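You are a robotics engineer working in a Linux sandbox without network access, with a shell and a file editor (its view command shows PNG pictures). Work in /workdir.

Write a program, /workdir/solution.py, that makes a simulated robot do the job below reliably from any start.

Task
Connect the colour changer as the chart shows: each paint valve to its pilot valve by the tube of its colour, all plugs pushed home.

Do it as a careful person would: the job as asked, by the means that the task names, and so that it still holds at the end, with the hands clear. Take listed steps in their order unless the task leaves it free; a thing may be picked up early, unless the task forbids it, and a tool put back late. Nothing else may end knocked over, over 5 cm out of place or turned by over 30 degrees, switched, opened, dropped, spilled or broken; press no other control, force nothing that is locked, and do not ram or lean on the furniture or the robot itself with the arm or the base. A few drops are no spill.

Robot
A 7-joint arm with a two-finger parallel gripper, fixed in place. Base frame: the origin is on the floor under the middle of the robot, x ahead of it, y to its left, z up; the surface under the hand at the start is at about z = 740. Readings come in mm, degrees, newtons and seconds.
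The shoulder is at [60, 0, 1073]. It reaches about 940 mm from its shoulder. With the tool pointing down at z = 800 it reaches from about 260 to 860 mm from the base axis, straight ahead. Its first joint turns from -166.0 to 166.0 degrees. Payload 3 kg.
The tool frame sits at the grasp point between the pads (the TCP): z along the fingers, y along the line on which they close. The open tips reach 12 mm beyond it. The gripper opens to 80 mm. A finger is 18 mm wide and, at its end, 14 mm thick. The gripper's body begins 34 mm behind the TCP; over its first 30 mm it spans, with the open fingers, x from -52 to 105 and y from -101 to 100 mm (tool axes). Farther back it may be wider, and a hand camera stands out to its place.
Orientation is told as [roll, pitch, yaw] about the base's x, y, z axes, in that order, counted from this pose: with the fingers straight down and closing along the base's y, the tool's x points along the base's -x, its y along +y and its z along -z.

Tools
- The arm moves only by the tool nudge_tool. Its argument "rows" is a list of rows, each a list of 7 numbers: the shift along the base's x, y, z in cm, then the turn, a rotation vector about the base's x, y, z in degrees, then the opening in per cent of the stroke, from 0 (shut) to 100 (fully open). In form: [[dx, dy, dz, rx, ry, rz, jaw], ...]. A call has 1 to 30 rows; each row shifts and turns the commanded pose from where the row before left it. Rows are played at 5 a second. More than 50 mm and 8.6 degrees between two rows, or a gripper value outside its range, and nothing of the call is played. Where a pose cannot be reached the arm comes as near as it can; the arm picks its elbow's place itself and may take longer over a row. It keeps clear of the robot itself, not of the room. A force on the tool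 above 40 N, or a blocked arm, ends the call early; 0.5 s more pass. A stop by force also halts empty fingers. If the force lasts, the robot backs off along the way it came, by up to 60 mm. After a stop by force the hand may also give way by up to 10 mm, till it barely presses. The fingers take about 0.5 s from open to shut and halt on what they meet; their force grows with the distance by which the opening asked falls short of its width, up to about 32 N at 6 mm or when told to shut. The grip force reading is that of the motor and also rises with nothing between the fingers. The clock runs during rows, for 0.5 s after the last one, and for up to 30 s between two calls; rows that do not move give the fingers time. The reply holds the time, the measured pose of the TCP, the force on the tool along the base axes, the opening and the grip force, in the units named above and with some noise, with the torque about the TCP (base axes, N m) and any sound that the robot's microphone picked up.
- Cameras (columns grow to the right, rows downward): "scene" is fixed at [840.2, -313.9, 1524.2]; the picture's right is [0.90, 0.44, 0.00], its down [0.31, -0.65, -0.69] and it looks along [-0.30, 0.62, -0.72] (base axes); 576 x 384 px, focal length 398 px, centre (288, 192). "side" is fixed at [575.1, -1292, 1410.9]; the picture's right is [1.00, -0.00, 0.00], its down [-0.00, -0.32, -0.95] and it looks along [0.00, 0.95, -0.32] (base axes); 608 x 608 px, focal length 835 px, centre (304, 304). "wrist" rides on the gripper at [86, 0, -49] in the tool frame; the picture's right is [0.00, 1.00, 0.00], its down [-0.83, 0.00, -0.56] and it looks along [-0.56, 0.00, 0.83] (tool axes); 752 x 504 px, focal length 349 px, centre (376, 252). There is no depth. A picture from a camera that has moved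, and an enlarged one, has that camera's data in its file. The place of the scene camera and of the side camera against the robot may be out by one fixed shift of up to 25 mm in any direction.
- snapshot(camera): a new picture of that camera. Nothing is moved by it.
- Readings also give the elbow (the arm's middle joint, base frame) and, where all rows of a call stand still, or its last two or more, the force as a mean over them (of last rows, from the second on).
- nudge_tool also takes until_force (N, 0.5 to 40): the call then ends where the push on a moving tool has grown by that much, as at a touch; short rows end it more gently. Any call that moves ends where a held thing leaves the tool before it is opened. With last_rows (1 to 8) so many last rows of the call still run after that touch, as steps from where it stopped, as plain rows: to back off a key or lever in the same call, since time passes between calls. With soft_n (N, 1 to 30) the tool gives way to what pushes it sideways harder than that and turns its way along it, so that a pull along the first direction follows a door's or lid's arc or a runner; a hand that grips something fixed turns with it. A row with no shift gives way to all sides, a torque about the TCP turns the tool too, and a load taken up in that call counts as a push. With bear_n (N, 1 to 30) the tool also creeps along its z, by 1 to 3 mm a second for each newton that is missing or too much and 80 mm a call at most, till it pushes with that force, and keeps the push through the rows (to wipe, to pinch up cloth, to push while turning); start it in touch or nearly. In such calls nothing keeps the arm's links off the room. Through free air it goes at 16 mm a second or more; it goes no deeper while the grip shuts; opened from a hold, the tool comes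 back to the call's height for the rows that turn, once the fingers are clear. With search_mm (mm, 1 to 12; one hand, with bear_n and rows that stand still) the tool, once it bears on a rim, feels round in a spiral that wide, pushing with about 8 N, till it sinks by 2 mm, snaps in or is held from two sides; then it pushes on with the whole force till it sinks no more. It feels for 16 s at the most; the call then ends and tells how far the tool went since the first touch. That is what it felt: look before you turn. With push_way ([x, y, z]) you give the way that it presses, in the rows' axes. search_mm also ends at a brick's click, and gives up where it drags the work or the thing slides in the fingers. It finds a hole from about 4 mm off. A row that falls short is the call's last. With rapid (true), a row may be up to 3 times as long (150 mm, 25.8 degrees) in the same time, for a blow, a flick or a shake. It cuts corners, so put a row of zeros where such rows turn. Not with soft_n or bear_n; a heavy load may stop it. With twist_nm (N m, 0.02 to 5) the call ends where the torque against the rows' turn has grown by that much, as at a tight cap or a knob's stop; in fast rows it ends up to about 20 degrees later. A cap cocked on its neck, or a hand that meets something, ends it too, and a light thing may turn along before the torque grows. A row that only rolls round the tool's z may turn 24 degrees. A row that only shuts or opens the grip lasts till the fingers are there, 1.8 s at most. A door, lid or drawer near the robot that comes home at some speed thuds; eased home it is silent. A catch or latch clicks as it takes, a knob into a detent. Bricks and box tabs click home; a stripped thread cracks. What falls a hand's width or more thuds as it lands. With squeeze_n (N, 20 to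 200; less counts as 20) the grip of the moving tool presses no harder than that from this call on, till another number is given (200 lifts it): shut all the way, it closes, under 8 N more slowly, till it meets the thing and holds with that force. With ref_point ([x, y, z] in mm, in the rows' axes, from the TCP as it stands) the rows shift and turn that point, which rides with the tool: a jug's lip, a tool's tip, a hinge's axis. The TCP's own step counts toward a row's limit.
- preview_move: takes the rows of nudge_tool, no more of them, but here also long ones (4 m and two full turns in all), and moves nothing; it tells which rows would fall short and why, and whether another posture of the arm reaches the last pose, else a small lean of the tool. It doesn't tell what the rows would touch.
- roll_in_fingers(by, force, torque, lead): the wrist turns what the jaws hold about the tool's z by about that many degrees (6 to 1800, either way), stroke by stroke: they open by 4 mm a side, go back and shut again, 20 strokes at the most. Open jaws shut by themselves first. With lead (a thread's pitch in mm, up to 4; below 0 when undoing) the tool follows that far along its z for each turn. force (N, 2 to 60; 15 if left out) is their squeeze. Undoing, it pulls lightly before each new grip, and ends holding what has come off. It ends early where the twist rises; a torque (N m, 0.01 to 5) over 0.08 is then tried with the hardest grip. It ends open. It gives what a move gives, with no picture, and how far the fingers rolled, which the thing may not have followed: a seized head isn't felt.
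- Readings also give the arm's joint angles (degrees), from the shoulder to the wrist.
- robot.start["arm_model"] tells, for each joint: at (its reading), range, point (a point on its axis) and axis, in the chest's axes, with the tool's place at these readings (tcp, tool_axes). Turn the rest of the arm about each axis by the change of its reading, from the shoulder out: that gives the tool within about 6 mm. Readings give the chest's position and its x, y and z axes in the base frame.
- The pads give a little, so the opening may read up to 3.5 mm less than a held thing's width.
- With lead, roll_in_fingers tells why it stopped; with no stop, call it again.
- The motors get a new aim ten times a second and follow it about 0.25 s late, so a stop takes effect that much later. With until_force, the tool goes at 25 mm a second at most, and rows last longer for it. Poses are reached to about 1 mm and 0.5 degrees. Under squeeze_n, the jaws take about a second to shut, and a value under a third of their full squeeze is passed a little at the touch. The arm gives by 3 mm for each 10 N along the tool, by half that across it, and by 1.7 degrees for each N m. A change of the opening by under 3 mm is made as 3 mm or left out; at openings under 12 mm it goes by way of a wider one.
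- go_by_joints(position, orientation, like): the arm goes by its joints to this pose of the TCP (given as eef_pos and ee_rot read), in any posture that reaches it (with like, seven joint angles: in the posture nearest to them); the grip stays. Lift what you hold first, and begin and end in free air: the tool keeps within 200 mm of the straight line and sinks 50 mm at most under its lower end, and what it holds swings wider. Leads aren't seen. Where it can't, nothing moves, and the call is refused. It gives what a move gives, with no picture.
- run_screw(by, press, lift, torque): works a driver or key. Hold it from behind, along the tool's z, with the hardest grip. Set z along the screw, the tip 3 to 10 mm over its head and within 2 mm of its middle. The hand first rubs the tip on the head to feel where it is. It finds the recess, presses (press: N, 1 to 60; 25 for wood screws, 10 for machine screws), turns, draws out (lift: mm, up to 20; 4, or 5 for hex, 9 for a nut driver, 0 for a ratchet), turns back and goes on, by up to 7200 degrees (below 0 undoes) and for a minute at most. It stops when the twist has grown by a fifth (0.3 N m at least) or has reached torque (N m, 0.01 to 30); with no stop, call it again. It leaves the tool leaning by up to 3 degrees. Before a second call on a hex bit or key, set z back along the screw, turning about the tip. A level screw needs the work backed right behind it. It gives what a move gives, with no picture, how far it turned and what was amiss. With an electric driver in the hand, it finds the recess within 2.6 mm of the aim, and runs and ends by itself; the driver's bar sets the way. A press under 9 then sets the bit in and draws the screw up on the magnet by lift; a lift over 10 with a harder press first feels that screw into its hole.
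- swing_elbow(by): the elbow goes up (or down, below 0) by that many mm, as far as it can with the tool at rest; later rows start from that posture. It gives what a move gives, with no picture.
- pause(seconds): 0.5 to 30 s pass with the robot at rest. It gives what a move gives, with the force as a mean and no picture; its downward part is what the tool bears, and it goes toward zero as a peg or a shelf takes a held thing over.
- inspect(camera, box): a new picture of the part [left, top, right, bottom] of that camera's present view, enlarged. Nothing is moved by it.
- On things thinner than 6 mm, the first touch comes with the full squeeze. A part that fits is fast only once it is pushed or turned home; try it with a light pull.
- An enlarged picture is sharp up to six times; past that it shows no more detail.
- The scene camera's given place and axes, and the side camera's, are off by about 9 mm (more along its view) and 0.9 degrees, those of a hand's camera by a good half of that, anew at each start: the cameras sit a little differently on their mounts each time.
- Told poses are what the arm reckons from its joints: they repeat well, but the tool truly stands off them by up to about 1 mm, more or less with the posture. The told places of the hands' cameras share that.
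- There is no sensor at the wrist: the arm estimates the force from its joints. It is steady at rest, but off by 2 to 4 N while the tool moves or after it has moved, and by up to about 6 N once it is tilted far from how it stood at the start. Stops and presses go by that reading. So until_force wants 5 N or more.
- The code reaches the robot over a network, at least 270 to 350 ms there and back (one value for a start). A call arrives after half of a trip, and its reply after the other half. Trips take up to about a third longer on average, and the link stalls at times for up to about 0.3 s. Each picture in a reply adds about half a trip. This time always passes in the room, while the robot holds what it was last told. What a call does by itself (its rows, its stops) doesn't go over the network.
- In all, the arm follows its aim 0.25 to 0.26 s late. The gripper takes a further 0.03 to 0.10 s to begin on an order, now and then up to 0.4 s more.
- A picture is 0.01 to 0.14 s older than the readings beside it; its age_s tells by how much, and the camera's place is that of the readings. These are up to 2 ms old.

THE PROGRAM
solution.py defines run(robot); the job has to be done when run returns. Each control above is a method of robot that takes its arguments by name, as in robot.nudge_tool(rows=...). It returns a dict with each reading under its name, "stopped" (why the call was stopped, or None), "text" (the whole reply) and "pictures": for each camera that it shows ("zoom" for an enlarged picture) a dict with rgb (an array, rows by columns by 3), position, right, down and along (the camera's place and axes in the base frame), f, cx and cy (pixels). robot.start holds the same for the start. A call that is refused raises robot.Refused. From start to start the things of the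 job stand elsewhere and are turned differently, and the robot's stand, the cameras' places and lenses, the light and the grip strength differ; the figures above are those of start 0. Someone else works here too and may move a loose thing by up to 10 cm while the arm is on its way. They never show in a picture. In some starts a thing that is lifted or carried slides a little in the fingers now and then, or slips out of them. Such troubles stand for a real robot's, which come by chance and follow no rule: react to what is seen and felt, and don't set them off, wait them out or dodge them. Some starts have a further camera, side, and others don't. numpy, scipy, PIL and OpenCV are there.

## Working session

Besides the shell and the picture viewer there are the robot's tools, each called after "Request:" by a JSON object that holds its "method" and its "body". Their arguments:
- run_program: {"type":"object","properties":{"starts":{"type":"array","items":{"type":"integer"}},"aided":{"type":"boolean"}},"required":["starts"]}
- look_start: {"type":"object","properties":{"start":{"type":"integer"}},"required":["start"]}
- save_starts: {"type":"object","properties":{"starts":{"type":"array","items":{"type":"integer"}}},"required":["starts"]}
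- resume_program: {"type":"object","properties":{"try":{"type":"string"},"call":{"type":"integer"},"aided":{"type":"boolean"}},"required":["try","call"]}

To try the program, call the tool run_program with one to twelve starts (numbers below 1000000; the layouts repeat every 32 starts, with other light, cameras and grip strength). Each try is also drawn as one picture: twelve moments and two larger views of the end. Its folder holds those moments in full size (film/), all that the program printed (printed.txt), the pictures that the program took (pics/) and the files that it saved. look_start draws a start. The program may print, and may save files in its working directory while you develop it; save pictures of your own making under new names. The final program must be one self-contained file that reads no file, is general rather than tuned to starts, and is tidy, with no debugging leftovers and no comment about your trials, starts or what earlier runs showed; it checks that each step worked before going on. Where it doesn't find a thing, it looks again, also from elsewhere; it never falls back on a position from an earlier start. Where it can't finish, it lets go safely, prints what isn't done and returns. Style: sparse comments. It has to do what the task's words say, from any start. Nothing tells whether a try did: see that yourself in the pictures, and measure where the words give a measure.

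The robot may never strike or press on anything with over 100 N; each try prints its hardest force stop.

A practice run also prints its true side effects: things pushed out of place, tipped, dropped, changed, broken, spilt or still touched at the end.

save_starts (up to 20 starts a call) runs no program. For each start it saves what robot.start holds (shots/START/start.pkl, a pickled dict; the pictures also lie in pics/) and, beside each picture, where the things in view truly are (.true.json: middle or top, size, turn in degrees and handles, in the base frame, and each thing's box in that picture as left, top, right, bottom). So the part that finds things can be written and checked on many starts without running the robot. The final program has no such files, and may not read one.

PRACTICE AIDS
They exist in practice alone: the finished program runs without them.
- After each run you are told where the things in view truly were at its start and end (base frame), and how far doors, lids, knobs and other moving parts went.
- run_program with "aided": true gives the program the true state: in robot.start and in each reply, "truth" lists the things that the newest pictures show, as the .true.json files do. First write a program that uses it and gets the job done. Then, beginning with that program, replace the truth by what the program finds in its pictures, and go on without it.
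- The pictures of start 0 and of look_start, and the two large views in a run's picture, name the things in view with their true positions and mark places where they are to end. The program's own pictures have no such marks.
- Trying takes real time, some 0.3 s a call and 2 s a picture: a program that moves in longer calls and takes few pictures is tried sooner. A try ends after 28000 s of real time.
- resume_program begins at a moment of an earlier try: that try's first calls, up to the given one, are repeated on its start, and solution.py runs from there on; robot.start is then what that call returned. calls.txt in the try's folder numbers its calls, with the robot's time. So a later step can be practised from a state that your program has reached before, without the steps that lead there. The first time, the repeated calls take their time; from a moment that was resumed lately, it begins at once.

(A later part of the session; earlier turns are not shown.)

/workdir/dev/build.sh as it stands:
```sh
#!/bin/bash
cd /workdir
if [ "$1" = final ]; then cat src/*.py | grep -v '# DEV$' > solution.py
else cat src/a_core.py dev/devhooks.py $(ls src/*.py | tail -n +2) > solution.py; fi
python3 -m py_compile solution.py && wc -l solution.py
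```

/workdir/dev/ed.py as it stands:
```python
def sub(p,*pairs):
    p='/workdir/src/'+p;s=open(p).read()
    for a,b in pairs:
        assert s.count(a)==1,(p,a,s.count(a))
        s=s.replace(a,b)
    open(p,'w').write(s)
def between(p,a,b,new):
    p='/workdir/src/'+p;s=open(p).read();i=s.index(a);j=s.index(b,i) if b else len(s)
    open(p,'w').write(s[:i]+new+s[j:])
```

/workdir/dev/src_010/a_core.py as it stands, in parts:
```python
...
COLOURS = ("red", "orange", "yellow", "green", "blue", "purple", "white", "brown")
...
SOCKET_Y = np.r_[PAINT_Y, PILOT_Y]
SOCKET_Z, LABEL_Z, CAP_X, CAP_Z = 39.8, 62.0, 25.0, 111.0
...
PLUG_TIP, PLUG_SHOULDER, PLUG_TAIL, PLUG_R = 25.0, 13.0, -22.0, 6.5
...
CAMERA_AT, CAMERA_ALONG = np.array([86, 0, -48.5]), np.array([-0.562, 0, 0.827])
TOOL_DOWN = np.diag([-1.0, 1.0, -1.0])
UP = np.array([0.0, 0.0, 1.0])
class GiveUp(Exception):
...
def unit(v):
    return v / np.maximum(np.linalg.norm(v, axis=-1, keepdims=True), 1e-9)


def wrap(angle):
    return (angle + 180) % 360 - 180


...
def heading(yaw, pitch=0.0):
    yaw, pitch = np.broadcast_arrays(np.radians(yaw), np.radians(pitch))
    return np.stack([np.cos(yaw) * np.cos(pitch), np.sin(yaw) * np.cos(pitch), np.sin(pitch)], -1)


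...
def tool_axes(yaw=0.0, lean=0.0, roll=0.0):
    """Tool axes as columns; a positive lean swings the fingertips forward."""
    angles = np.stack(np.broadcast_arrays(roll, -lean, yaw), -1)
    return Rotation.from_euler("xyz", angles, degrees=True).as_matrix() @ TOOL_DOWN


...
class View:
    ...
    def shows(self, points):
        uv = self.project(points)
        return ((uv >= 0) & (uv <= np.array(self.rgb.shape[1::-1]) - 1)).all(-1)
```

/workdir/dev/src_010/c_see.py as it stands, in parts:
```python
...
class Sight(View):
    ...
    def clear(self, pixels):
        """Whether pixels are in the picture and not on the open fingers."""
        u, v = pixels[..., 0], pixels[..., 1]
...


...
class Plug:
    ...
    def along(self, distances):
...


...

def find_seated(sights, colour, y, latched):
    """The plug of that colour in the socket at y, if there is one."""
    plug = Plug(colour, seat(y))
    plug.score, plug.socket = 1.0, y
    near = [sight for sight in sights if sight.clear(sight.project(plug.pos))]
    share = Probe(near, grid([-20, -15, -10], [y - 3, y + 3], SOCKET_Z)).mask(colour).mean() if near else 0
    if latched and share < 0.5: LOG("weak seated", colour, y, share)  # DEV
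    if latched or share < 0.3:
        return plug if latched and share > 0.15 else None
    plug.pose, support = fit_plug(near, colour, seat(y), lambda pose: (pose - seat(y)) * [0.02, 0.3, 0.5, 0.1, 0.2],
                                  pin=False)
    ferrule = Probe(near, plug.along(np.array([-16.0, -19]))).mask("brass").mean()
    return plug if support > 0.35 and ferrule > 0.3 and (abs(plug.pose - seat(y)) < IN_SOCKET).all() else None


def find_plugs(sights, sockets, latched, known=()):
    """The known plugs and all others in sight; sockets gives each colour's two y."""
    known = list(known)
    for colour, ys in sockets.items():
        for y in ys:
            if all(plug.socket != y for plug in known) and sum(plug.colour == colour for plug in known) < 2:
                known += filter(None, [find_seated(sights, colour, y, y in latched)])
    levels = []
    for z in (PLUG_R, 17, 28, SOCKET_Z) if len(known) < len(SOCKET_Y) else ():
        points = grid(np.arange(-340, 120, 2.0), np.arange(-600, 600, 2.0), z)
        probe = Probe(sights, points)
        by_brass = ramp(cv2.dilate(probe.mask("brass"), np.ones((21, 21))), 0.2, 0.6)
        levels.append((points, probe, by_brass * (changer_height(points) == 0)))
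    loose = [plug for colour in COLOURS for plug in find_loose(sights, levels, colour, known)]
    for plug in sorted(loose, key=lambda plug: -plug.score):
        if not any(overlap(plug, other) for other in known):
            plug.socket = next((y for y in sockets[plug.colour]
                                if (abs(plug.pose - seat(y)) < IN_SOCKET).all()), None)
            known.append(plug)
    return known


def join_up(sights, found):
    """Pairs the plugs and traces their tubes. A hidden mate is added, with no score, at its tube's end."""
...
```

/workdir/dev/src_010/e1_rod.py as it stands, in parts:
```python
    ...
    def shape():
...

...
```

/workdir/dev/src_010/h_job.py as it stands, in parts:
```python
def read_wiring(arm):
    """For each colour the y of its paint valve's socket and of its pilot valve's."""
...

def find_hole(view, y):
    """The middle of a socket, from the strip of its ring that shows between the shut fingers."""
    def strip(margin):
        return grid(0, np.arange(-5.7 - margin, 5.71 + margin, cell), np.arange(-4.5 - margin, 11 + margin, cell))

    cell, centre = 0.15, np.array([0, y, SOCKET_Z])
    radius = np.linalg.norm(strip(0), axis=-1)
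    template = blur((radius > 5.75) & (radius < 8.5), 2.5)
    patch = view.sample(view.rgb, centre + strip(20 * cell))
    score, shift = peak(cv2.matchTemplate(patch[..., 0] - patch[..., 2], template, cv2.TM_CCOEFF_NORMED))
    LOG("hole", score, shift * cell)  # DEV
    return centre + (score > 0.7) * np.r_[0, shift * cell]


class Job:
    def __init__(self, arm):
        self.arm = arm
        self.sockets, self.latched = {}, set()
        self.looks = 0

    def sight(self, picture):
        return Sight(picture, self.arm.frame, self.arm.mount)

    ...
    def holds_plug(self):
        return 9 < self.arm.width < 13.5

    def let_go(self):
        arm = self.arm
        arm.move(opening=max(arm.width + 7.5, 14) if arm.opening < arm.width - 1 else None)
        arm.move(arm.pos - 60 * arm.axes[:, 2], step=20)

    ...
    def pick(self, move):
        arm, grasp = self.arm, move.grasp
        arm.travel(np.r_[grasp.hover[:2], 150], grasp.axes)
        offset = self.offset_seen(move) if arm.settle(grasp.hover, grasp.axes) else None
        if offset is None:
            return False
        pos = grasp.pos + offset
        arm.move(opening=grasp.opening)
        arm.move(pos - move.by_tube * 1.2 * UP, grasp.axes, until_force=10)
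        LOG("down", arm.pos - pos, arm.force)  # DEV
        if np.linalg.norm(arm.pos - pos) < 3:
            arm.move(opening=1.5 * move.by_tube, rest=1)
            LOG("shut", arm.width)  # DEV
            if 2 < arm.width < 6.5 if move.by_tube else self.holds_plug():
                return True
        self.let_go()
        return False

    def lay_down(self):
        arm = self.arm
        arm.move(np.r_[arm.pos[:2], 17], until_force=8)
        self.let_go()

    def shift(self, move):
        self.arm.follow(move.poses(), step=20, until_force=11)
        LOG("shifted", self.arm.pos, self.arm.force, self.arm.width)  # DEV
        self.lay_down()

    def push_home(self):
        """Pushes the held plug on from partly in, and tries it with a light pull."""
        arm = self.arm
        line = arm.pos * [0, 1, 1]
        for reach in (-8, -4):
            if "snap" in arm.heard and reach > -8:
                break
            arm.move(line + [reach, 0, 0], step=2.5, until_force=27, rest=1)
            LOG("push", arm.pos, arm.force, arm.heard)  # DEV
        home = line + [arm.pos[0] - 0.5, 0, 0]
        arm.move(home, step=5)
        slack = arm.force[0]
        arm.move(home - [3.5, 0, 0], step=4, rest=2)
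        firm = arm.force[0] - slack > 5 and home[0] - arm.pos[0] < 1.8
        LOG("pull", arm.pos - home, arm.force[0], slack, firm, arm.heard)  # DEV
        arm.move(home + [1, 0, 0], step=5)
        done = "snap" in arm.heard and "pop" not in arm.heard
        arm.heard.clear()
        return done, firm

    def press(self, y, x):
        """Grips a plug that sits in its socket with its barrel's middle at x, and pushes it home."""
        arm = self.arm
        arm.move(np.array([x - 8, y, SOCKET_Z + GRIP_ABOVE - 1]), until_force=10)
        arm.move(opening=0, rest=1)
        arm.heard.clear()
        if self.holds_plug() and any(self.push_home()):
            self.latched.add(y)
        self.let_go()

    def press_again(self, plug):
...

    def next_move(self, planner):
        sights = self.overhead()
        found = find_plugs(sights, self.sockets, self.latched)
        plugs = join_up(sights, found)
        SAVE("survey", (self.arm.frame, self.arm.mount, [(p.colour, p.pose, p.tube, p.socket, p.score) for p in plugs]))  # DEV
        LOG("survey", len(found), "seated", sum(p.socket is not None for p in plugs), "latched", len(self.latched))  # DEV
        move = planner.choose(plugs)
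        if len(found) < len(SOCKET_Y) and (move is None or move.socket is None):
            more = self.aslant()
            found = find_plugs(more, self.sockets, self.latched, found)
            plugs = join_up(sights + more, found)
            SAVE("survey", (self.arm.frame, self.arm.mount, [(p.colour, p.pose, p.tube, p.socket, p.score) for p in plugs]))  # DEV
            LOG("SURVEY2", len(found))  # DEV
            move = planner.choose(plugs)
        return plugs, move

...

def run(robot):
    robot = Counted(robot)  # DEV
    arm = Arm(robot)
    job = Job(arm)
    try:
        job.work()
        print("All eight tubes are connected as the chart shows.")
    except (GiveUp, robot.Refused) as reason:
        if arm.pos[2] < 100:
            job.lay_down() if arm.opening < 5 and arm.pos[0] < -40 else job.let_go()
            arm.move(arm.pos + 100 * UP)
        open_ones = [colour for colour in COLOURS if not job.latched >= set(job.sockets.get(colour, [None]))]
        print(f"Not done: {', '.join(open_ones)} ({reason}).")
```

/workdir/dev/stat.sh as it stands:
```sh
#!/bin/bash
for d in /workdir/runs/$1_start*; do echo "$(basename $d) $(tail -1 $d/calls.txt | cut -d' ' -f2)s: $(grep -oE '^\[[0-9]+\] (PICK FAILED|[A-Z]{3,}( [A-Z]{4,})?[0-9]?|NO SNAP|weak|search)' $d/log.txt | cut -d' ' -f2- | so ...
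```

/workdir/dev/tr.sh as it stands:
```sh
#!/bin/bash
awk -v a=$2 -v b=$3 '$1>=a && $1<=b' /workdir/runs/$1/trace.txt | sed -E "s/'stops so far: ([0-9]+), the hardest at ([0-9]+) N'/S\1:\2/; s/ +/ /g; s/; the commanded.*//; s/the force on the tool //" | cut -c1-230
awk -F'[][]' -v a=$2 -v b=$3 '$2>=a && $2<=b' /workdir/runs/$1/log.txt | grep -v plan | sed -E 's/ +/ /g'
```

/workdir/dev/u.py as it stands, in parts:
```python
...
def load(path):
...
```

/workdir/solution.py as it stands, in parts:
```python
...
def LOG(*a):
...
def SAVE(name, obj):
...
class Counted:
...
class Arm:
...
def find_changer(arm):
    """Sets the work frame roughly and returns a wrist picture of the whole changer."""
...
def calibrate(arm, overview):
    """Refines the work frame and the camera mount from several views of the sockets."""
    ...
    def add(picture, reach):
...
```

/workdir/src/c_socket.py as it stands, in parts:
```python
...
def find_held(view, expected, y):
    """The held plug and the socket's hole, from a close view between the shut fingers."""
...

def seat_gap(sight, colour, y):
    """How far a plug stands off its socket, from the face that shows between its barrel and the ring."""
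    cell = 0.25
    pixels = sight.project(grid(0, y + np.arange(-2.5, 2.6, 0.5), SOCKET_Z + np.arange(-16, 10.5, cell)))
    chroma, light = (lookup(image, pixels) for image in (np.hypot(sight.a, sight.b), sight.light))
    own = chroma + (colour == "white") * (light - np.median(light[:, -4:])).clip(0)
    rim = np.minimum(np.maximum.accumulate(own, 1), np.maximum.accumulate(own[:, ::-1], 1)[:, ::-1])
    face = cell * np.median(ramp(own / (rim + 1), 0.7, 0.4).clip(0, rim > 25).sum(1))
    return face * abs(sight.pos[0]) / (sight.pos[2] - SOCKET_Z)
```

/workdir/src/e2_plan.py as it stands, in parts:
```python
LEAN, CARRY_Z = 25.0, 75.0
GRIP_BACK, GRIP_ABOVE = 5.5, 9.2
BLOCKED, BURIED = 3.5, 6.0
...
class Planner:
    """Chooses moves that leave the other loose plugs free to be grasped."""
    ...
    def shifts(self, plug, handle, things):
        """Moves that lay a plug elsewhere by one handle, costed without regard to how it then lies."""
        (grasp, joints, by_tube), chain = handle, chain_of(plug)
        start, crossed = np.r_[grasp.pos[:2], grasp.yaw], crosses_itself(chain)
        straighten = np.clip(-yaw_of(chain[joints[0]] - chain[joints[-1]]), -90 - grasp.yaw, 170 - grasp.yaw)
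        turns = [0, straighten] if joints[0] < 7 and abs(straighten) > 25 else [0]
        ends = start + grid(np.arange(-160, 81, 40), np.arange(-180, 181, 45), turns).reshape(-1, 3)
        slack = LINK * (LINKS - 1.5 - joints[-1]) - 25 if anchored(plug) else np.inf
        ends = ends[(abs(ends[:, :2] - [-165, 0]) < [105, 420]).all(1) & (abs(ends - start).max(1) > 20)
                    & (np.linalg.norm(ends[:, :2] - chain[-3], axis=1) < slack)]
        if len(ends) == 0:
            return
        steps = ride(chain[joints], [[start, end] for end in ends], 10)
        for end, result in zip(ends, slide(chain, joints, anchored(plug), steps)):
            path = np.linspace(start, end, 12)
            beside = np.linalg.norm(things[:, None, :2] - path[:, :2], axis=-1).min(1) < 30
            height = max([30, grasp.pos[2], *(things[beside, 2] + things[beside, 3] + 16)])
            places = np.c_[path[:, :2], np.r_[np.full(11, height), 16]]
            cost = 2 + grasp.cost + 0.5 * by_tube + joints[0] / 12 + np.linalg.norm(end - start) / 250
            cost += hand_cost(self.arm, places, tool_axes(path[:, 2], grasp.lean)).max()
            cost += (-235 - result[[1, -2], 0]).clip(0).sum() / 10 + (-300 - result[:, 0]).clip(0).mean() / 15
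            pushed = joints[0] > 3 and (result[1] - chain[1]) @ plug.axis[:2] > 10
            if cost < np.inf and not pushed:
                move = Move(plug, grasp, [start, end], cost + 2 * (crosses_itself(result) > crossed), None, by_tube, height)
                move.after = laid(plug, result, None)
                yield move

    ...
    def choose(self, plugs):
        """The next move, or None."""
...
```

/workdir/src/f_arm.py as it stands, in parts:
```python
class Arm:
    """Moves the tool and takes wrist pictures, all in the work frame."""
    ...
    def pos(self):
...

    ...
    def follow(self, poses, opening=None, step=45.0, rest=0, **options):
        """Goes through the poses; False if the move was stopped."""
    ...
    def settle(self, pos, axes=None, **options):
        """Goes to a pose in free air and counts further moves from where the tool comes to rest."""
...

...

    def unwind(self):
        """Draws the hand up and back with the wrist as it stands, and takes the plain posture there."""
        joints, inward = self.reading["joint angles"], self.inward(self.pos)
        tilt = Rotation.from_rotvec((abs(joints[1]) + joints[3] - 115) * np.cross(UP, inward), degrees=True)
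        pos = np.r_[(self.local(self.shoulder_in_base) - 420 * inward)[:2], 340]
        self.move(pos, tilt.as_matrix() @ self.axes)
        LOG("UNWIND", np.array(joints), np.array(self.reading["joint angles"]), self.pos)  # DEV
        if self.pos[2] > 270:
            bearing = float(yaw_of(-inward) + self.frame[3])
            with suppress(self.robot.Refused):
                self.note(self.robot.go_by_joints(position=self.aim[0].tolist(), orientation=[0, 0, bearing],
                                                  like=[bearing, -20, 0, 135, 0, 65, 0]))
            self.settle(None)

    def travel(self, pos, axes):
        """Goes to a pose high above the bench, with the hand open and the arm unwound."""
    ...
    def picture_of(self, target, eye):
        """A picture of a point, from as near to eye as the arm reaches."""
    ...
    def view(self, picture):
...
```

```bash
cd /workdir; grep -n "PICK " runs/010_start5/log.txt | head -4 | cut -c1-200; dev/tr.sh 010_start5 40 75; grep -n "NO SNAP" runs/010_start*/log.txt
```

```text
18:[69] PICK white [ -43.4 -237.3    6.1   -6.9   -0.2] to -85.0 [ -48.9 -236.6   15.7] -6.95 25.0 False cost 0.0 0.0
29:[104] PICK green [-62.6 174.8   5.5  -5.8   0.7] to 17.0 [-68.  175.3  15.7] -5.82 25.0 False cost 0.01 0.01
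47:[168] PICK yellow [-156.9  135.7    5.     6.3    0.3] to 51.0 [-162.4  135.1   15.7] 6.34 25.0 False cost 0.0 0.0
58:[205] PICK white [ -51.8 -277.9    5.9  -43.5   -0.3] to -286.0 [ -56.1 -274.6   15.7] -23.49 25.0 False cost 0.4 0.4
41 59.0 [-132.6 370.1 199.3] [ 0.2 12.8 0.2] F [-0.3 -1. 1.7] w 79.9 [67. 28. 13. 97. 1. 65. 33.] []
43 75.9 [ -6.5 -414.8 149.9] [ -0.1 -24.7 25.5] F [-0.4 -1.2 0.7] w 79.9 [ 3. 46. 8. 80. 24. 44. -79.] []
44 78.3 [ -7. -415.7 74.9] [ -0.1 -24.7 25.5] F [0.8 0.1 1.5] w 79.9 [ 2. 54. 9. 78. 24. 39. -82.] []
46 80.3 [ -7. -415.6 74.7] [ -0.1 -24.7 25.5] F [0.8 0. 1.5] w 20.5 [ 2. 54. 9. 78. 24. 39. -82.] []
47 83.8 [ 19.2 -402.8 15.3] [ -0.1 -25.2 25. ] F [ 0.6 -1.3 0.8] w 20.5 [ 4. 64. 9. 70. 24. 37. -80.] []
48 85.2 [ 19.2 -403. 15.3] [ -0.1 -25.2 25. ] F [ 0.6 -1.3 0.8] w 11.9 [ 4. 64. 9. 70. 24. 37. -80.] []
49 93.3 [-139.9 -358.6 30.4] [ 0.3 -24.8 24.8] F [ 0.4 -0.4 0.3] w 11.9 [-10. 41. 18. 113. 34. 21. -98.] []
50 94.7 [-139.6 -359.2 17.1] [ 0.3 -24.8 24.8] F [-0.7 -0.4 1.7] w 11.9 [-10. 43. 18. 112. 34. 20. -98.] []
51 96.2 [-139.5 -358.9 16.7] [ 0.2 -25.1 24.9] F [-0.4 -0.6 1.5] w 19.8 [-10. 43. 18. 112. 34. 20. -99.] []
52 97.6 [-162.2 -369.4 71.5] [ 0.2 -25.2 24.9] F [ 0.2 -0.8 0. ] w 19.8 [-13. 34. 18. 117. 34. 24. -98.] []
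53 98.9 [-162. -369.1 134.4] [ 0.2 -25.1 24.8] F [-0.3 -1. 1.3] w 19.8 [-13. 26. 18. 119. 32. 30. -94.] []
54 101.5 [ -71. -344.6 208.7] [-1.8 25.6 -0. ] F [ 0.4 -0.1 0.7] w 79.6 [ 21. 45. -6. 67. -10. 90. -27.] []
56 103.6 [-131.1 -243.9 198.8] [ 0. 12.5 -0.2] F [ 0.3 -0.4 0.7] w 79.6 [ 22. 19. -2. 111. -5. 62. -21.] []
58 106.0 [ -61.9 -138.2 206.3] [-0.2 28.3 -0.3] F [0.8 0.6 0.9] w 79.6 [ 33. 34. -0. 85. -6. 88. -10.] []
60 108.1 [-131.7 -32.8 198.9] [ 0. 12.3 -0. ] F [ 0.6 -0.6 -0.2] w 79.6 [ 37. 11. 4. 123. -2. 58. -3.] []
62 110.3 [-61.7 73.5 205.8] [ 0.1 28.5 -0.2] F [-0.1 0.8 1.5] w 79.6 [44. 33. 8. 88. -1. 88. 8.] []
64 112.5 [-131.1 178.2 199.2] [ 0. 12.5 -0.3] F [ 0.6 -1.6 0.5] w 79.6 [ 49. 15. 13. 117. 0. 60. 18.] []
66 114.6 [-61.9 284.8 205.9] [ 0.2 28.2 -0.1] F [ 1.1 -1.6 1.8] w 79.6 [56. 44. 16. 72. 1. 92. 25.] []
68 117.0 [-131.4 390.3 198.8] [ 0.2 12.6 -0. ] F [ 0.7 -0.1 1.1] w 79.6 [66. 31. 16. 94. -1. 66. 36.] []
70 128.0 [ -75.8 -232.8 149.9] [ 0.1 -24.8 -7.1] F [ 0. -0.6 1.8] w 79.6 [ 9. 22. 14. 128. 14. 7. -31.] []
71 129.6 [ -75.3 -232.3 74.3] [ 0.2 -25.2 -7.1] F [-0.3 -0.7 1.9] w 79.6 [ 8. 33. 16. 126. 14. -2. -33.] []
73 131.7 [ -75.4 -232.4 74.4] [ 0.2 -25.2 -7.1] F [-0.3 -0.7 2. ] w 18.0 [ 8. 33. 16. 126. 14. -2. -33.] []
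74 135.1 [ -49. -237.1 15.6] [ 0. -24.7 -6.9] F [ 0.9 -0.9 1.7] w 18.0 [ 11. 44. 13. 117. 13. -4. -32.] []
75 136.5 [ -49.2 -237.2 15.2] [ 0. -24.7 -7. ] F [ 0.6 -0.8 1.5] w 11.9 [ 11. 44. 13. 117. 13. -4. -32.] []
[42] survey 16 seated 0 latched 0
[42] DRAG brown [ 17.6 -404.9 5.6 25.1 0.4] to [-140.5 -359. 25.1] [ 19.5 -404. 15.5] 25.14 25.0 False cost 5.17 0.5
[45] hover [ 3. 2.4 -0.8 -0. -1.1] 0.88 0.64 0.58
[47] down [ 0.1 0.4 -0.1] [ 0.6 -1.3 0.8]
[48] shut 11.9
[49] shifted [-139.9 -358.6 30.4] [ 0.4 -0.4 0.3] 11.9
[69] survey 16 seated 0 latched 0
[69] PICK white [ -43.4 -237.3 6.1 -6.9 -0.2] to -85.0 [ -48.9 -236.6 15.7] -6.95 25.0 False cost 0.0 0.0
[72] hover [ 0.6 -0. -0.1 -0.1 -0.4] 0.03 0.91 0.58
[74] down [-0.1 -0.5 -0.1] [ 0.9 -0.9 1.7]
[75] shut 11.9
runs/010_start0/log.txt:351:[1278] NO SNAP
runs/010_start0/log.txt:448:[1634] NO SNAP
runs/010_start12/log.txt:298:[1014] NO SNAP
runs/010_start18/log.txt:292:[960] NO SNAP
```

```bash
cd /workdir/dev; timeout 550 python3 t8.py 010_start0:0 010_start5:0 010_start6:0 2>&1 | tail -20
```

```text
010_start0 0 ora>DRAG(2.9,4s) yel>DRAG(4.0,5s) yel>DRAG(3.3,5s) blu>-252.0(0.0,1s) blu>-17.0(0.8,1s) pur>-184.0(0.0,1s) pur>-51.0(0.0,1s) bro>-119.0(0.6,1s) bro>-218.0(0.1,1s) gre>218.0(0.1,1s) gre>17.0(0.1,0s) ora>85.0(0.8,0s) ora>184.0(1.1,0s) yel>51.0(0.2,0s) yel>286.0(1.0,0s) whi>-85.0(0.0,0s) whi>-286.0(0.2,0s) red>119.0(0.0,0s) red>252.0(0.4,0s)
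010_start5 0 ora>DRAG(3.7,12s) gre>17.0(0.0,1s) gre>218.0(0.0,1s) ora>85.0(0.0,1s) ora>184.0(0.2,1s) yel>DRAG(3.2,3s) whi>-85.0(0.0,1s) whi>-286.0(0.1,1s) blu>-252.0(0.1,1s) blu>-17.0(0.3,0s) pur>-184.0(1.8,0s) pur>-51.0(0.9,0s) yel>286.0(0.0,0s) yel>51.0(0.9,0s) bro>-218.0(0.0,0s) bro>-119.0(1.2,0s) red>119.0(0.1,0s) red>252.0(0.2,0s)
010_start6 0 yel>DRAG(4.1,12s) bro>DRAG(3.5,8s) bro>DRAG(3.9,7s) whi>-286.0(0.0,6s) pur>DRAG(3.5,5s) whi>-85.0(0.1,1s) blu>-252.0(0.0,1s) blu>-17.0(0.6,1s) gre>17.0(0.0,1s) gre>218.0(0.0,1s) ora>85.0(0.1,1s) ora>184.0(0.2,0s) yel>286.0(2.7,0s) yel>51.0(0.9,0s) bro>-218.0(0.2,0s) bro>-119.0(0.4,0s) pur>-184.0(0.0,0s) pur>-51.0(1.0,0s) red>119.0(0.1,0s) red>252.0(0.2,0s)
```

```bash
cd /workdir; dev/tr.sh 010_start5 76 92; echo; dev/tr.sh 010_start12 998 1016; echo;  dev/tr.sh 010_start12 1033 1046
```

```text
76 139.9 [-69.9 -85.3 74.4] [ -0.1 -24.8 -0. ] F [ 0.8 -1.3 0.7] w 11.9 [ 26. 30. 12. 133. 16. -7. -26.] []
77 140.9 [-44.4 -85.9 64.5] [ 0. -24.7 -0.1] F [ 0.1 -1.9 1.1] w 11.9 [ 28. 33. 10. 127. 15. -5. -25.] []
78 142.7 [-44.5 -85.4 36.8] [ 0. -24.8 -0. ] F [-0.7 -1.7 2.5] w 11.9 [ 28. 38. 10. 126. 15. -8. -25.] []
80 144.6 [-40.9 -84.4 48.3] [ 0. -24.7 -0. ] F [ 0.1 -1.3 1.4] w 11.9 [ 29. 36. 10. 126. 15. -6. -25.] []
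81 146.0 [-35.6 -84.8 48.2] [ 0. -24.8 -0. ] F [-0.1 -1.1 1.7] w 11.9 [ 29. 36. 9. 125. 15. -6. -25.] []
82 148.5 [-24.3 -85.1 47.9] [ 0. -24.7 -0. ] F [-6.2 -0.3 3.7] w 11.9 [ 30. 38. 8. 122. 15. -4. -24.] []
83 150.7 [-17.4 -85.2 47.2] [ 0.1 -23.8 -0.1] F [-24.7 1.9 6. ] w 11.9 [ 32. 38. 7. 120. 15. -2. -24.] ['heard: snap']
84 151.9 [-17.5 -85.1 47. ] [ 0. -24.5 -0. ] F [ 0.1 -0.3 -1.2] w 11.9 [ 31. 38. 7. 121. 15. -3. -24.] []
85 153.3 [-19. -85. 47.5] [ -0.1 -24.9 0.1] F [ 7.8 0.4 -1.3] w 11.5 [ 31. 38. 8. 121. 15. -4. -24.] []
86 154.3 [-19. -85. 47.7] [ 0. -24.6 -0. ] F [-5.7 -0.7 2.2] w 11.5 [ 31. 38. 8. 121. 15. -4. -24.] []
87 156.3 [-19. -85. 47.6] [ 0. -24.7 -0. ] F [ 0.8 -0.2 1.2] w 18.7 [ 31. 38. 8. 121. 15. -4. -24.] []
88 157.9 [-44.1 -84.8 102.2] [ 0. -24.8 -0. ] F [ 1.6 -1.1 0.9] w 18.7 [ 30. 28. 8. 129. 15. -1. -24.] []
89 160.4 [ -77.9 -379.6 211. ] [-3. 24.4 0.1] F [0.4 0.6 1.5] w 79.9 [ 23. 47. -12. 65. -7. 88. -31.] []
91 162.6 [-132.5 -284.9 199.3] [ 0. 12.5 0.1] F [ 0.4 -1.6 1.3] w 79.9 [ 25. 22. -9. 107. -3. 62. -27.] []
[79] held [ 0.1 0.1 0.5 -0.8 0.2] 0.57 11.9 [0.1, 0.1, -3.0, 0.2]
[79] hole 0.84 [-0.2 -0.2]
[82] entry [ 6.4 -0.2 -0.2] -6.08
[83] push [-17.4 -85.2 47.2] [-24.7 1.9 6. ] {'snap'}
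[85] pull [-1.1 0.1 -0.4] 7.78 0.14 True {'snap'}

998 1671.9 [-194.9 -87.2 77.6] [ 0.1 -24.8 49.1] F [-0.4 1.8 1.4] w 79.9 [ 25. 12. -1. 148. 67. 26. -132.] [S1:40]
1000 1673.9 [-194.9 -87.2 77.7] [ 0.1 -24.8 49. ] F [-0.4 1.8 1.4] w 21.6 [ 25. 12. -1. 148. 67. 26. -132.] [S1:40]
1001 1677.3 [-176.7 -66.2 19.3] [ 0.1 -25.3 49.1] F [0.9 1.1 1.2] w 21.6 [ 27. 24. 1. 141. 81. 23. -144.] [S1:40]
1002 1678.7 [-176.8 -66.3 19.4] [ 0.1 -25.3 49.1] F [1.1 0.8 1.2] w 11.8 [ 27. 24. 1. 141. 81. 23. -144.] [S1:40]
1003 1681.9 [-69.8 -50.5 75.2] [ -0.2 -25.4 0.1] F [0.1 0.6 0.4] w 11.8 [ 38. 26. 4. 128. 97. -1. -100.] [S1:40]
1004 1682.9 [-44.2 -51.1 65.6] [ -0.2 -25.4 0.2] F [ 1.6 -0.1 0.5] w 11.8 [ 38. 30. 4. 125. 89. -1. -93.] [S1:40]
1005 1684.7 [-44.2 -50.5 37.5] [ -0.2 -25.3 0.3] F [-0.9 0.5 0.8] w 11.8 [ 39. 35. 4. 120. 102. -1. -106.] [S1:40]
1007 1686.8 [-40.3 -50.8 52.9] [ -0.2 -25.3 0.2] F [ 0.5 -0.1 1.2] w 11.8 [ 37. 33. 5. 122. 93. -2. -97.] [S1:40]
1008 1688.2 [-35.1 -51.1 52.4] [ -0.2 -25.3 0.3] F [-0.5 0.6 1.2] w 11.8 [ 38. 33. 5. 122. 90. -1. -94.] [S1:40]
1009 1690.5 [-25.9 -51.4 53.6] [ -0.2 -25.5 0.3] F [-2.6 0.2 5.4] w 11.8 [ 38. 34. 4. 121. 86. -1. -90.] [S1:40, "stopped in row 8: changed by as much as was asked
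1010 1692.7 [-23.7 -51.2 53.1] [ -0.1 -25. 0.1] F [-1.3 -0.3 0.8] w 11.8 [ 40. 34. 3. 122. 82. -0. -85.] [S1:40, "stopped in row 7: changed by as much as was asked
1011 1694.5 [-23.4 -51.3 53.3] [ 0.1 -24.6 0. ] F [-6. 0.2 3.7] w 11.8 [ 40. 33. 2. 122. 79. 0. -82.] [S1:40, "stopped in row 5: changed by as much as was asked
1012 1695.5 [-23.6 -51.2 53.1] [ -0.3 -25. 0.1] F [-2.9 -0.5 1.2] w 11.8 [ 39. 34. 3. 122. 82. -1. -85.] [S1:40]
1013 1696.9 [-23.7 -51.2 53. ] [ -0.3 -25.2 0.3] F [ 7.4 -0.3 -1.3] w 11.8 [ 39. 34. 4. 121. 83. -1. -87.] [S1:40]
1014 1697.9 [-23.6 -51.2 53.1] [ -0.3 -24.9 0.1] F [-6.5 0.1 2.9] w 11.8 [ 40. 34. 3. 122. 81. -1. -84.] [S1:40]
1015 1699.6 [-23.7 -51.1 53.2] [ -0.3 -25. 0.2] F [-1.1 -0.1 2. ] w 19.7 [ 39. 34. 3. 122. 82. -1. -85.] [S1:40]
1016 1701.0 [-48.8 -50. 106.5] [ 0.1 -25.2 0. ] F [ 0.8 -0.2 -0.9] w 19.7 [ 44. 23. -2. 132. 72. 2. -74.] [S1:40]
[999] hover [-0.1 0.1 -0.3 -0.4 -1.6] 0.08 0.84 0.35
[1001] down [0.1 0.4 0.2] [0.9 1.1 1.2]
[1002] shut 11.8
[1006] held [ 0.1 -0.3 -0.4 0.6 -7.9] 0.71 11.8 [-7.9, -7.6, -1.0, -7.7]
[1006] hole 0.97 [-0.1 -0. ]
[1009] entry [ 4.4 -0.3 0.8] -2.12
[1010] push [-23.7 -51.2 53.1] [-1.3 -0.3 0.8] set()
[1011] push [-23.4 -51.3 53.3] [-6. 0.2 3.7] set()
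[1013] pull [ 0.3 0.2 -0.6] 7.35 -2.9 True set()
[1014] NO SNAP

1033 1722.8 [-131.5 350.5 199.7] [-0.1 12.7 -0.1] F [ 0.1 -0.6 1.7] w 79.7 [ 50. 17. 26. 117. -1. 59. 32.] [S1:40]
1035 1728.5 [-44.2 -50.7 150.1] [ 0.1 -25.1 0. ] F [2.4 0.8 0.4] w 79.7 [ 12. 16. 22. 140. 2. 0. -16.] [S1:40]
1036 1730.1 [-44.4 -50.9 89.5] [ 0. -25. 0.] F [0.6 0.5 0.8] w 19.2 [ 18. 26. 15. 138. 0. -8. -15.] [S1:40]
1037 1732.8 [-25.4 -50.5 48.3] [ 0. -25. 0.] F [ 0.8 -0.2 -0.3] w 19.2 [ 22. 34. 12. 133. 0. -10. -16.] [S1:40]
1038 1734.1 [-25.5 -50.4 48.5] [ 0. -25. 0.] F [ 0.2 0.1 -0.2] w 11.8 [ 22. 34. 12. 133. 0. -10. -16.] [S1:40]
1039 1736.8 [-18.5 -50.9 48.7] [ 0.1 -24.3 0. ] F [-0.5 -0.5 1. ] w 11.5 [ 22. 34. 11. 131. 0. -8. -15.] ['heard: snap', S1:40, "stopped in row 9: changed by as much as was asked
1040 1737.8 [-18.5 -50.9 48.7] [ 0.1 -24.3 0. ] F [-0.5 -0.9 1.1] w 11.5 [ 22. 34. 11. 131. 0. -8. -15.] [S1:40]
1041 1739.1 [-18.6 -50.9 48.5] [ 0.1 -24.7 0. ] F [ 6.9 -1.4 1.1] w 11.5 [ 22. 34. 11. 131. 0. -9. -15.] [S1:40]
1042 1740.2 [-18.5 -50.9 48.6] [ 0.1 -24.4 -0.1] F [-2.5 -1.7 3.6] w 11.5 [ 22. 34. 11. 131. 0. -9. -15.] [S1:40]
1043 1741.8 [-18.6 -50.9 48.6] [ 0.1 -24.4 0. ] F [-0.1 -0.4 1.2] w 18.7 [ 22. 34. 11. 131. 0. -8. -15.] [S1:40]
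1044 1743.5 [-42.5 -51. 102.8] [ 0.1 -24.4 0. ] F [ 0.1 0.8 -0.8] w 18.7 [ 17. 24. 16. 138. 0. -5. -15.] [S1:40]
1045 1746.2 [ -66.9 -365.1 207.9] [-1.4 26.6 -0.1] F [-0.3 1. 2.5] w 79.9 [ 10. 45. 1. 68. -16. 89. -30.] [S1:40]
[1034] survey 16 seated 16 latched 15
[1034] PRESS purple [-17.5 -52.9 40.3 4.3 0.9]
[1039] push [-18.5 -50.9 48.7] [-0.5 -0.5 1. ] {'snap'}
[1041] pull [ 0.4 -0.6 0. ] 6.93 -0.49 True {'snap'}
```

```bash
cd /workdir; dev/stat.sh 010; cat dev/t11.py; grep -h "entry" runs/010_start*/log.txt | sed -E 's/.*entry \[ *([-0-9.]+).*\] (.*)/\1/' | sort -n | awk '{printf "%s ",$1}'
```

```text
010_start0 3451.7s:  DRAG=38 ENTER FAILED=1 NO SNAP=2 PICK=18 PICK FAILED=3 POP=1 PRESS=6 SURVEY2=2 search=2 weak=1
010_start12 1761.4s:  DRAG=10 ENTER FAILED=3 NO SNAP=1 PICK=19 PICK FAILED=1 PRESS=1 search=3
010_start18 1803.5s:  DRAG=8 ENTER FAILED=3 NO SNAP=1 PICK=19 PRESS=2 search=5
010_start25 1637.1s:  DRAG=7 ENTER FAILED=2 PICK=18 SURVEY2=4 search=2
010_start5 1829.5s:  DRAG=8 ENTER FAILED=1 PICK=18 POP=1 PRESS=11 search=2 weak=1
010_start6 1708.7s:  DRAG=8 ENTER FAILED=2 PICK=18 PICK FAILED=1 search=2
from lib import *
for r in sys.argv[1:]:
    frame,mount,_=load_survey(sorted(glob.glob(rundir(r)+'/*survey.pkl'))[0]);T=trace_rows(r);P=pic_files(r)
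    for c,l in log_rows(r):
        if l.startswith('PICK ') and 'to' in l:
            col=l.split()[1];n=nums(l);y=n[5];skew=abs(n[9]-n[3]);ahead=(n[:3]-n[6:9])@heading(n[9])+skew/8
        if l.startswith('held'):
            s=View(loadpic(P[c]),frame,mount);pos=T[c-1][0];exp=pos+[ahead,0,-GRIP_ABOVE]
            print(c,col,end=' ');find_held(s,exp,y)
-5.7 -5.5 -5.1 -2.7 -2.5 -1.6 -0.7 -0.3 -0.2 -0. -0. 0.1 0.1 0.3 0.6 0.7 0.8 1. 1.3 1.4 1.6 1.6 1.6 1.6 2. 2.1 2.2 2.3 2.4 2.5 2.5 2.6 3.6 3.6 3.8 4.1 4.4 4.4 4.4 4.5 4.6 4.6 4.7 4.9 4.9 5. 5. 5. 5.1 5.2 5.3 5.4 5.4 5.4 5.5 5.5 5.5 5.5 5.6 5.7 5.7 5.7 5.7 5.8 5.9 5.9 5.9 5.9 5.9 6. 6. 6. 6.1 6.1 6.1 6.1 6.1 6.1 6.1 6.1 6.1 6.1 6.1 6.2 6.2 6.2 6.2 6.3 6.3 6.3 6.3 6.3 6.4 6.4 6.4 6.5 6.5 6.5 6.5 6.5 6.6 6.6 6.6 6.6 6.6 6.6 6.6 6.6 6.6 6.6 6.7 6.7 6.8 6.8 6.8 6.8 6.9 7. 7. 7. 7.1 7.1 7.1 7.1 7.1 7.2 7.3 7.4 7.4 
```

```bash
cd /workdir/dev; python3 - <<'EOF'
import pickle,glob,numpy as np
for f in sorted(glob.glob('/workdir/shots/*/start.pkl'))[:40]:
    s=pickle.load(open(f,'rb'));p=s['pictures']['wrist'];print(f.split('/')[-2],p['rgb'].shape[:2],round(p['f']),end='; ')
EOF
```

```text
0 (504, 752) 349; 1 (504, 752) 349; 10 (504, 752) 349; 11 (504, 752) 349; 12 (504, 752) 349; 13 (504, 752) 349; 14 (504, 752) 349; 15 (504, 752) 349; 16 (504, 752) 349; 17 (504, 752) 349; 18 (504, 752) 349; 19 (504, 752) 349; 2 (504, 752) 349; 20 (504, 752) 349; 21 (504, 752) 349; 22 (504, 752) 349; 23 (504, 752) 349; 24 (504, 752) 349; 25 (504, 752) 349; 26 (504, 752) 349; 27 (504, 752) 349; 28 (504, 752) 349; 29 (504, 752) 349; 3 (504, 752) 349; 30 (504, 752) 349; 31 (504, 752) 349; 4 (504, 752) 349; 5 (504, 752) 349; 6 (504, 752) 349; 7 (504, 752) 349; 8 (504, 752) 349; 9 (504, 752) 349; 
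```

```bash
cd /workdir/dev; cp ../src/c_socket.py c_socket_with_gap.py; python3 - <<'EOF'
from ed import *
between('c_socket.py','def seat_gap',None,'')
between('h_job.py','def find_hole','class Job:','')
sub('h_job.py',
("""        self.sockets, self.latched = {}, set()
""","""        self.sockets = {}
        # Sockets whose plug is known to be in, was heard to snap, has had its last press
        self.seated, self.latched, self.pressed = set(), set(), set()
"""),
("if arm.opening < arm.width - 1 else None","if arm.opening < 5 else None"),
("arm.move(pos - move.by_tube * 1.2 * UP, grasp.axes, until_force=10)","arm.ease_to(pos - move.by_tube * 1.2 * UP, grasp.axes)"),
)
between('h_job.py','    def lay_down','    def next_move','''    def lay_down(self):
        arm = self.arm
        arm.ease_to(np.r_[arm.pos[:2], 17])
        self.let_go()

    def shift(self, move):
        arm, poses = self.arm, move.poses()
        if not arm.follow(poses, step=20, until_force=11):
            LOG("SNAG", arm.pos, arm.force)  # DEV
            back = poses[0][0] - arm.pos
            arm.move(arm.pos + back * [1, 1, 0] * min(30 / (np.linalg.norm(back) + 1), 1), step=20)
        LOG("shifted", self.arm.pos, self.arm.force, self.arm.width)  # DEV
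        self.lay_down()

    def push(self, line, lead, rises=(0,)):
        """Keeps the arm's aim so far ahead along the socket's line until the plug gives no more."""
        arm = self.arm
        for _ in range(4):
            x = arm.pos[0]
            way = [(x + 4, 0)] + [(min(x + lead, -4), rise) for rise in rises]
            arm.follow([(np.array([aim, line[1], line[2] + rise]), None) for aim, rise in way], step=2.5, rest=1)
            LOG("push", arm.pos, arm.force, arm.width, arm.heard, bool(arm.reading["stopped"]))  # DEV
            if arm.pos[0] < x + 0.8:
                break
            if "snap" in arm.heard:
                lead, rises = 8, (0,)

    def push_home(self, y, line):
        """Pushes the held plug home, rocking it if it binds, and opens the fingers."""
        arm = self.arm
        self.push(line, 11)
        if "snap" not in arm.heard and y not in self.latched:
            LOG("ROCK")  # DEV
            self.push(line, 13.5, (0, 2.5, -2.5, 0))
        if "snap" in arm.heard:
            self.latched.add(y)
            self.seated.add(y)
        arm.move(arm.pos + [1, 0, 0], step=5)
        arm.move(opening=max(arm.width + 7, 19))

    def press(self, y):
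        """Takes a fresh grip on the plug in a socket and pushes it home; False if none is felt."""
        arm, spot = self.arm, np.array([PRESS_X, y, SOCKET_Z + GRIP_ABOVE - 1])
        arm.ease_to(spot, tool_axes(0, LEAN))
        if np.linalg.norm(arm.pos - spot) > 3:
            return False
        arm.move(opening=0, rest=1)
        arm.heard.discard("snap")
        LOG("press", y, arm.pos, arm.width)  # DEV
        if not 9 < arm.width < 17:
            return False
        self.push_home(y, arm.pos)
        return True

    def last_press(self, y):
        arm, axes = self.arm, tool_axes(0, LEAN)
        hover = np.array([PRESS_X, y, SOCKET_Z + GRIP_ABOVE]) - 50 * axes[:, 2]
        arm.travel(np.r_[hover[:2], 150], axes)
        if not (arm.settle(hover, axes, opening=19) and self.press(y)):
            LOG("NOT FELT", y)  # DEV
            self.seated.discard(y)
        elif y in self.latched:
            self.pressed.add(y)
        self.let_go()

    def probe(self, mouth):
        """How far the held plug's pin goes in from that place of the tool."""
        arm, near = self.arm, mouth - [6, 0, 0]
        arm.follow([(np.r_[near[0] - 5, line[1:]], None) for line in (arm.pos, mouth)], step=8)
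        arm.settle(near, step=8)
        if abs(arm.pos - near)[1:].max() > 0.5:
            arm.settle(near)
        arm.move(mouth + [9, 0, 0], step=2, until_force=12)
        LOG("entry", arm.pos - mouth, arm.force, bool(arm.reading["stopped"]))  # DEV
        return arm.pos[0] - mouth[0]

    def enter(self, move):
        """Sets the held plug's pin into its socket; returns a point on the line to push along, or None."""
        arm, grasp, y, axes = self.arm, move.grasp, move.socket, tool_axes(0, LEAN)
        ahead = ((move.plug.pos - grasp.pos) @ heading(grasp.yaw, grasp.lean - LEAN)
                 + abs(wrap(grasp.yaw - move.plug.pose[3])) / 8)
        held = np.array([ahead, 0, -GRIP_ABOVE])
        front = np.array([-14 - PLUG_TIP, y, SOCKET_Z - 17]) - held
        arm.move(np.r_[front[:2], 65], axes)
        for rises in ((0, 4.4, -2.2, 2.2), (0, -4.4, 2.2, -2.2, 6.6)):
            if not arm.settle(front, axes, step=12) or not self.holds_plug():
                return None
            close_up = arm.robot.inspect(camera="wrist", box=BETWEEN_FINGERS)["pictures"]["zoom"]
            plug, hole = find_held(arm.view(close_up), arm.pos + held, y)
            mouth, line = (arm.pos + hole - plug.along(part) for part in (PLUG_TIP, -3.0))
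            depths = []
            for rise in rises:
                depths.append(self.probe(mouth + rise * UP))
                if depths[-1] > min(4.5, min(depths) + 3.5) or "snap" in arm.heard:
                    return line
                if np.ptp(depths) > 3.5 and self.probe(mouth + rises[np.argmax(depths)] * UP) > min(depths) + 3:
                    return line
                LOG("MISS")  # DEV
            arm.move(mouth - [12, 0, 0], step=5)
        return None

    def connect(self, move):
        arm, y = self.arm, move.socket
        arm.heard.discard("snap")
        carried = arm.follow(move.poses(), step=20) and self.holds_plug()
        line = self.enter(move) if carried else None
        if line is not None:
            self.latched.discard(y)
            self.push_home(y, line)
            for _ in range(2):
                if y not in self.latched: LOG("NO SNAP")  # DEV
                if y in self.latched or not self.press(y):
                    break
            self.let_go()
        elif arm.width > 2:
            LOG("ENTER FAILED" if carried else "CARRY FAILED", arm.width, arm.reading["stopped"])  # DEV
            if carried:
                arm.follow(move.poses()[::-1] + [(move.grasp.pos + 20 * UP, None)], step=20)
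            self.lay_down()
        else:
            LOG("LOST")  # DEV
            self.let_go()

''')
between('h_job.py','    def next_move','def run(','''    def survey(self, planner):
        """Looks the bench over and returns the next move, or None."""
        if "pop" in self.arm.heard:
            LOG("POP")  # DEV
            self.seated.clear()
            self.pressed.clear()
        self.arm.heard.clear()
        sights, found = [], []
        for look in (self.overhead, self.aslant):
            more = look()
            sights += more
            found = find_plugs(more, self.sockets, self.seated, found)
            plugs = join_up(sights, found)
            SAVE("survey", (self.arm.frame, self.arm.mount, [(p.colour, p.pose, p.tube, p.socket, p.score) for p in plugs]))  # DEV
            LOG("survey" if look == self.overhead else "SURVEY2", len(found), "seated", sum(p.socket is not None for p in plugs), "latched", len(self.latched))  # DEV
            move = planner.choose(plugs)
            if len(found) == len(SOCKET_Y) or move and move.socket is not None:
                break
        self.seated = {plug.socket for plug in found} - {None}
        return move

    def work(self):
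        arm = self.arm
        calibrate(arm, find_changer(arm))
        self.sockets = read_wiring(arm)
        planner, idle = Planner(arm, self.sockets), 0
        while idle < 5 and len(planner.tried) < 90:
            move = self.survey(planner)
            idle = 0 if move else idle + 1
            if move:
                LOG("PICK" if move.socket else "DRAG", move.plug.colour, move.plug.pose, "to", move.socket or np.array(move.way[-1]), move.grasp.pos, move.grasp.yaw, move.grasp.lean, move.by_tube, "cost", move.cost, move.grasp.cost)  # DEV
                planner.tried.append(move)
                self.pressed.clear()
                if not self.pick(move):
                    LOG("PICK FAILED")  # DEV
                    continue
                if move.socket is None:
                    self.shift(move)
                else:
                    self.connect(move)
            elif self.seated == set(SOCKET_Y):
                if self.pressed == self.seated:
                    return
                for y in sorted(self.seated - self.pressed):
                    self.last_press(y)
        raise GiveUp("no further plug could be brought home")


''')
between('h_job.py','def run(',None,'''def run(robot):
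    robot = Counted(robot)  # DEV
    arm = Arm(robot)
    job = Job(arm)
    try:
        job.work()
        for y in (235, 68, -68, -235): arm.picture_of([-10, y, 40], [-60, y, 235]), robot.inspect(camera="wrist", box=[216, 200, 536, 304])  # DEV
        print("All eight tubes are connected as the chart shows.")
    except (GiveUp, robot.Refused) as reason:
        if arm.opening < 5 and arm.pos[0] < -40:
            job.lay_down()
        elif arm.pos[2] < 100:
            job.let_go()
        arm.move(np.r_[arm.pos[:2], max(arm.pos[2], 180)])
        home = job.latched & job.seated
        left = [colour for colour in COLOURS if not home.issuperset(job.sockets.get(colour, [None]))]
        print(f"Not done: {', '.join(left) or 'the last check of the plugs'} ({reason}).")
''')
sub('f_arm.py',('''    def unwind(self):''','''    def ease_to(self, pos, axes=None):
        """Goes to a pose, slowly over the last few mm, and stops at a touch."""
        way = pos - self.pos
        poses = [(pos - short * unit(way), axes) for short in np.arange(min(np.linalg.norm(way), 5) // 1, -1, -1)]
        return self.follow(poses, until_force=10)

    def unwind(self):'''))
sub('e2_plan.py',("GRIP_BACK, GRIP_ABOVE = 5.5, 9.2","GRIP_BACK, GRIP_ABOVE, PRESS_X = 5.5, 9.2, -23.0"),("things[beside, 3] + 16)","things[beside, 3] + 20)"))
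sub('a_core.py',("TOOL_DOWN = ","BETWEEN_FINGERS = [253, 339, 499, 504]\nTOOL_DOWN = "))
sub('c_see.py',("def find_seated(sights, colour, y, latched):","def find_seated(sights, colour, y, expected):"),
("    if latched and share < 0.5: LOG","    if expected and share < 0.5: LOG"),
("    if latched or share < 0.3:\n        return plug if latched and","    if expected or share < 0.3:\n        return plug if expected and"),
("def find_plugs(sights, sockets, latched, known=()):","def find_plugs(sights, sockets, seated, known):"),("y in latched","y in seated"))
EOF
sed -i 's/NO SNAP|weak|search/NO SNAP|weak/' stat.sh; cd ..; dev/build.sh; python3 -m pyflakes solution.py 2>&1 | head
```

```text
1530 solution.py
python3.13: No module named pyflakes
```

```bash
cd /workdir/dev; python3 - <<'EOF'
from ed import *
sub('h_job.py',
("""        arm.move(opening=max(arm.width + 7.5, 14) if arm.opening < 5 else None)
""","""        if arm.opening < 5:
            arm.move(opening=max(arm.width + 7.5, 14))
"""),
("""        arm.move(mouth + [9, 0, 0], step=2, until_force=12)
        LOG("entry", arm.pos - mouth, arm.force, bool(arm.reading["stopped"]))  # DEV
""","""        for _ in range(2):
            arm.move(mouth + [9, 0, 0], step=2, until_force=12)
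            LOG("entry", arm.pos - mouth, arm.force, bool(arm.reading["stopped"]))  # DEV
            if arm.pos[0] > mouth[0] - 2:
                break
"""),
("""        arm, y = self.arm, move.socket
        arm.heard.discard("snap")
""","""        arm, y = self.arm, move.socket
"""))
EOF
cd ..; dev/build.sh
```

```text
1533 solution.py
```

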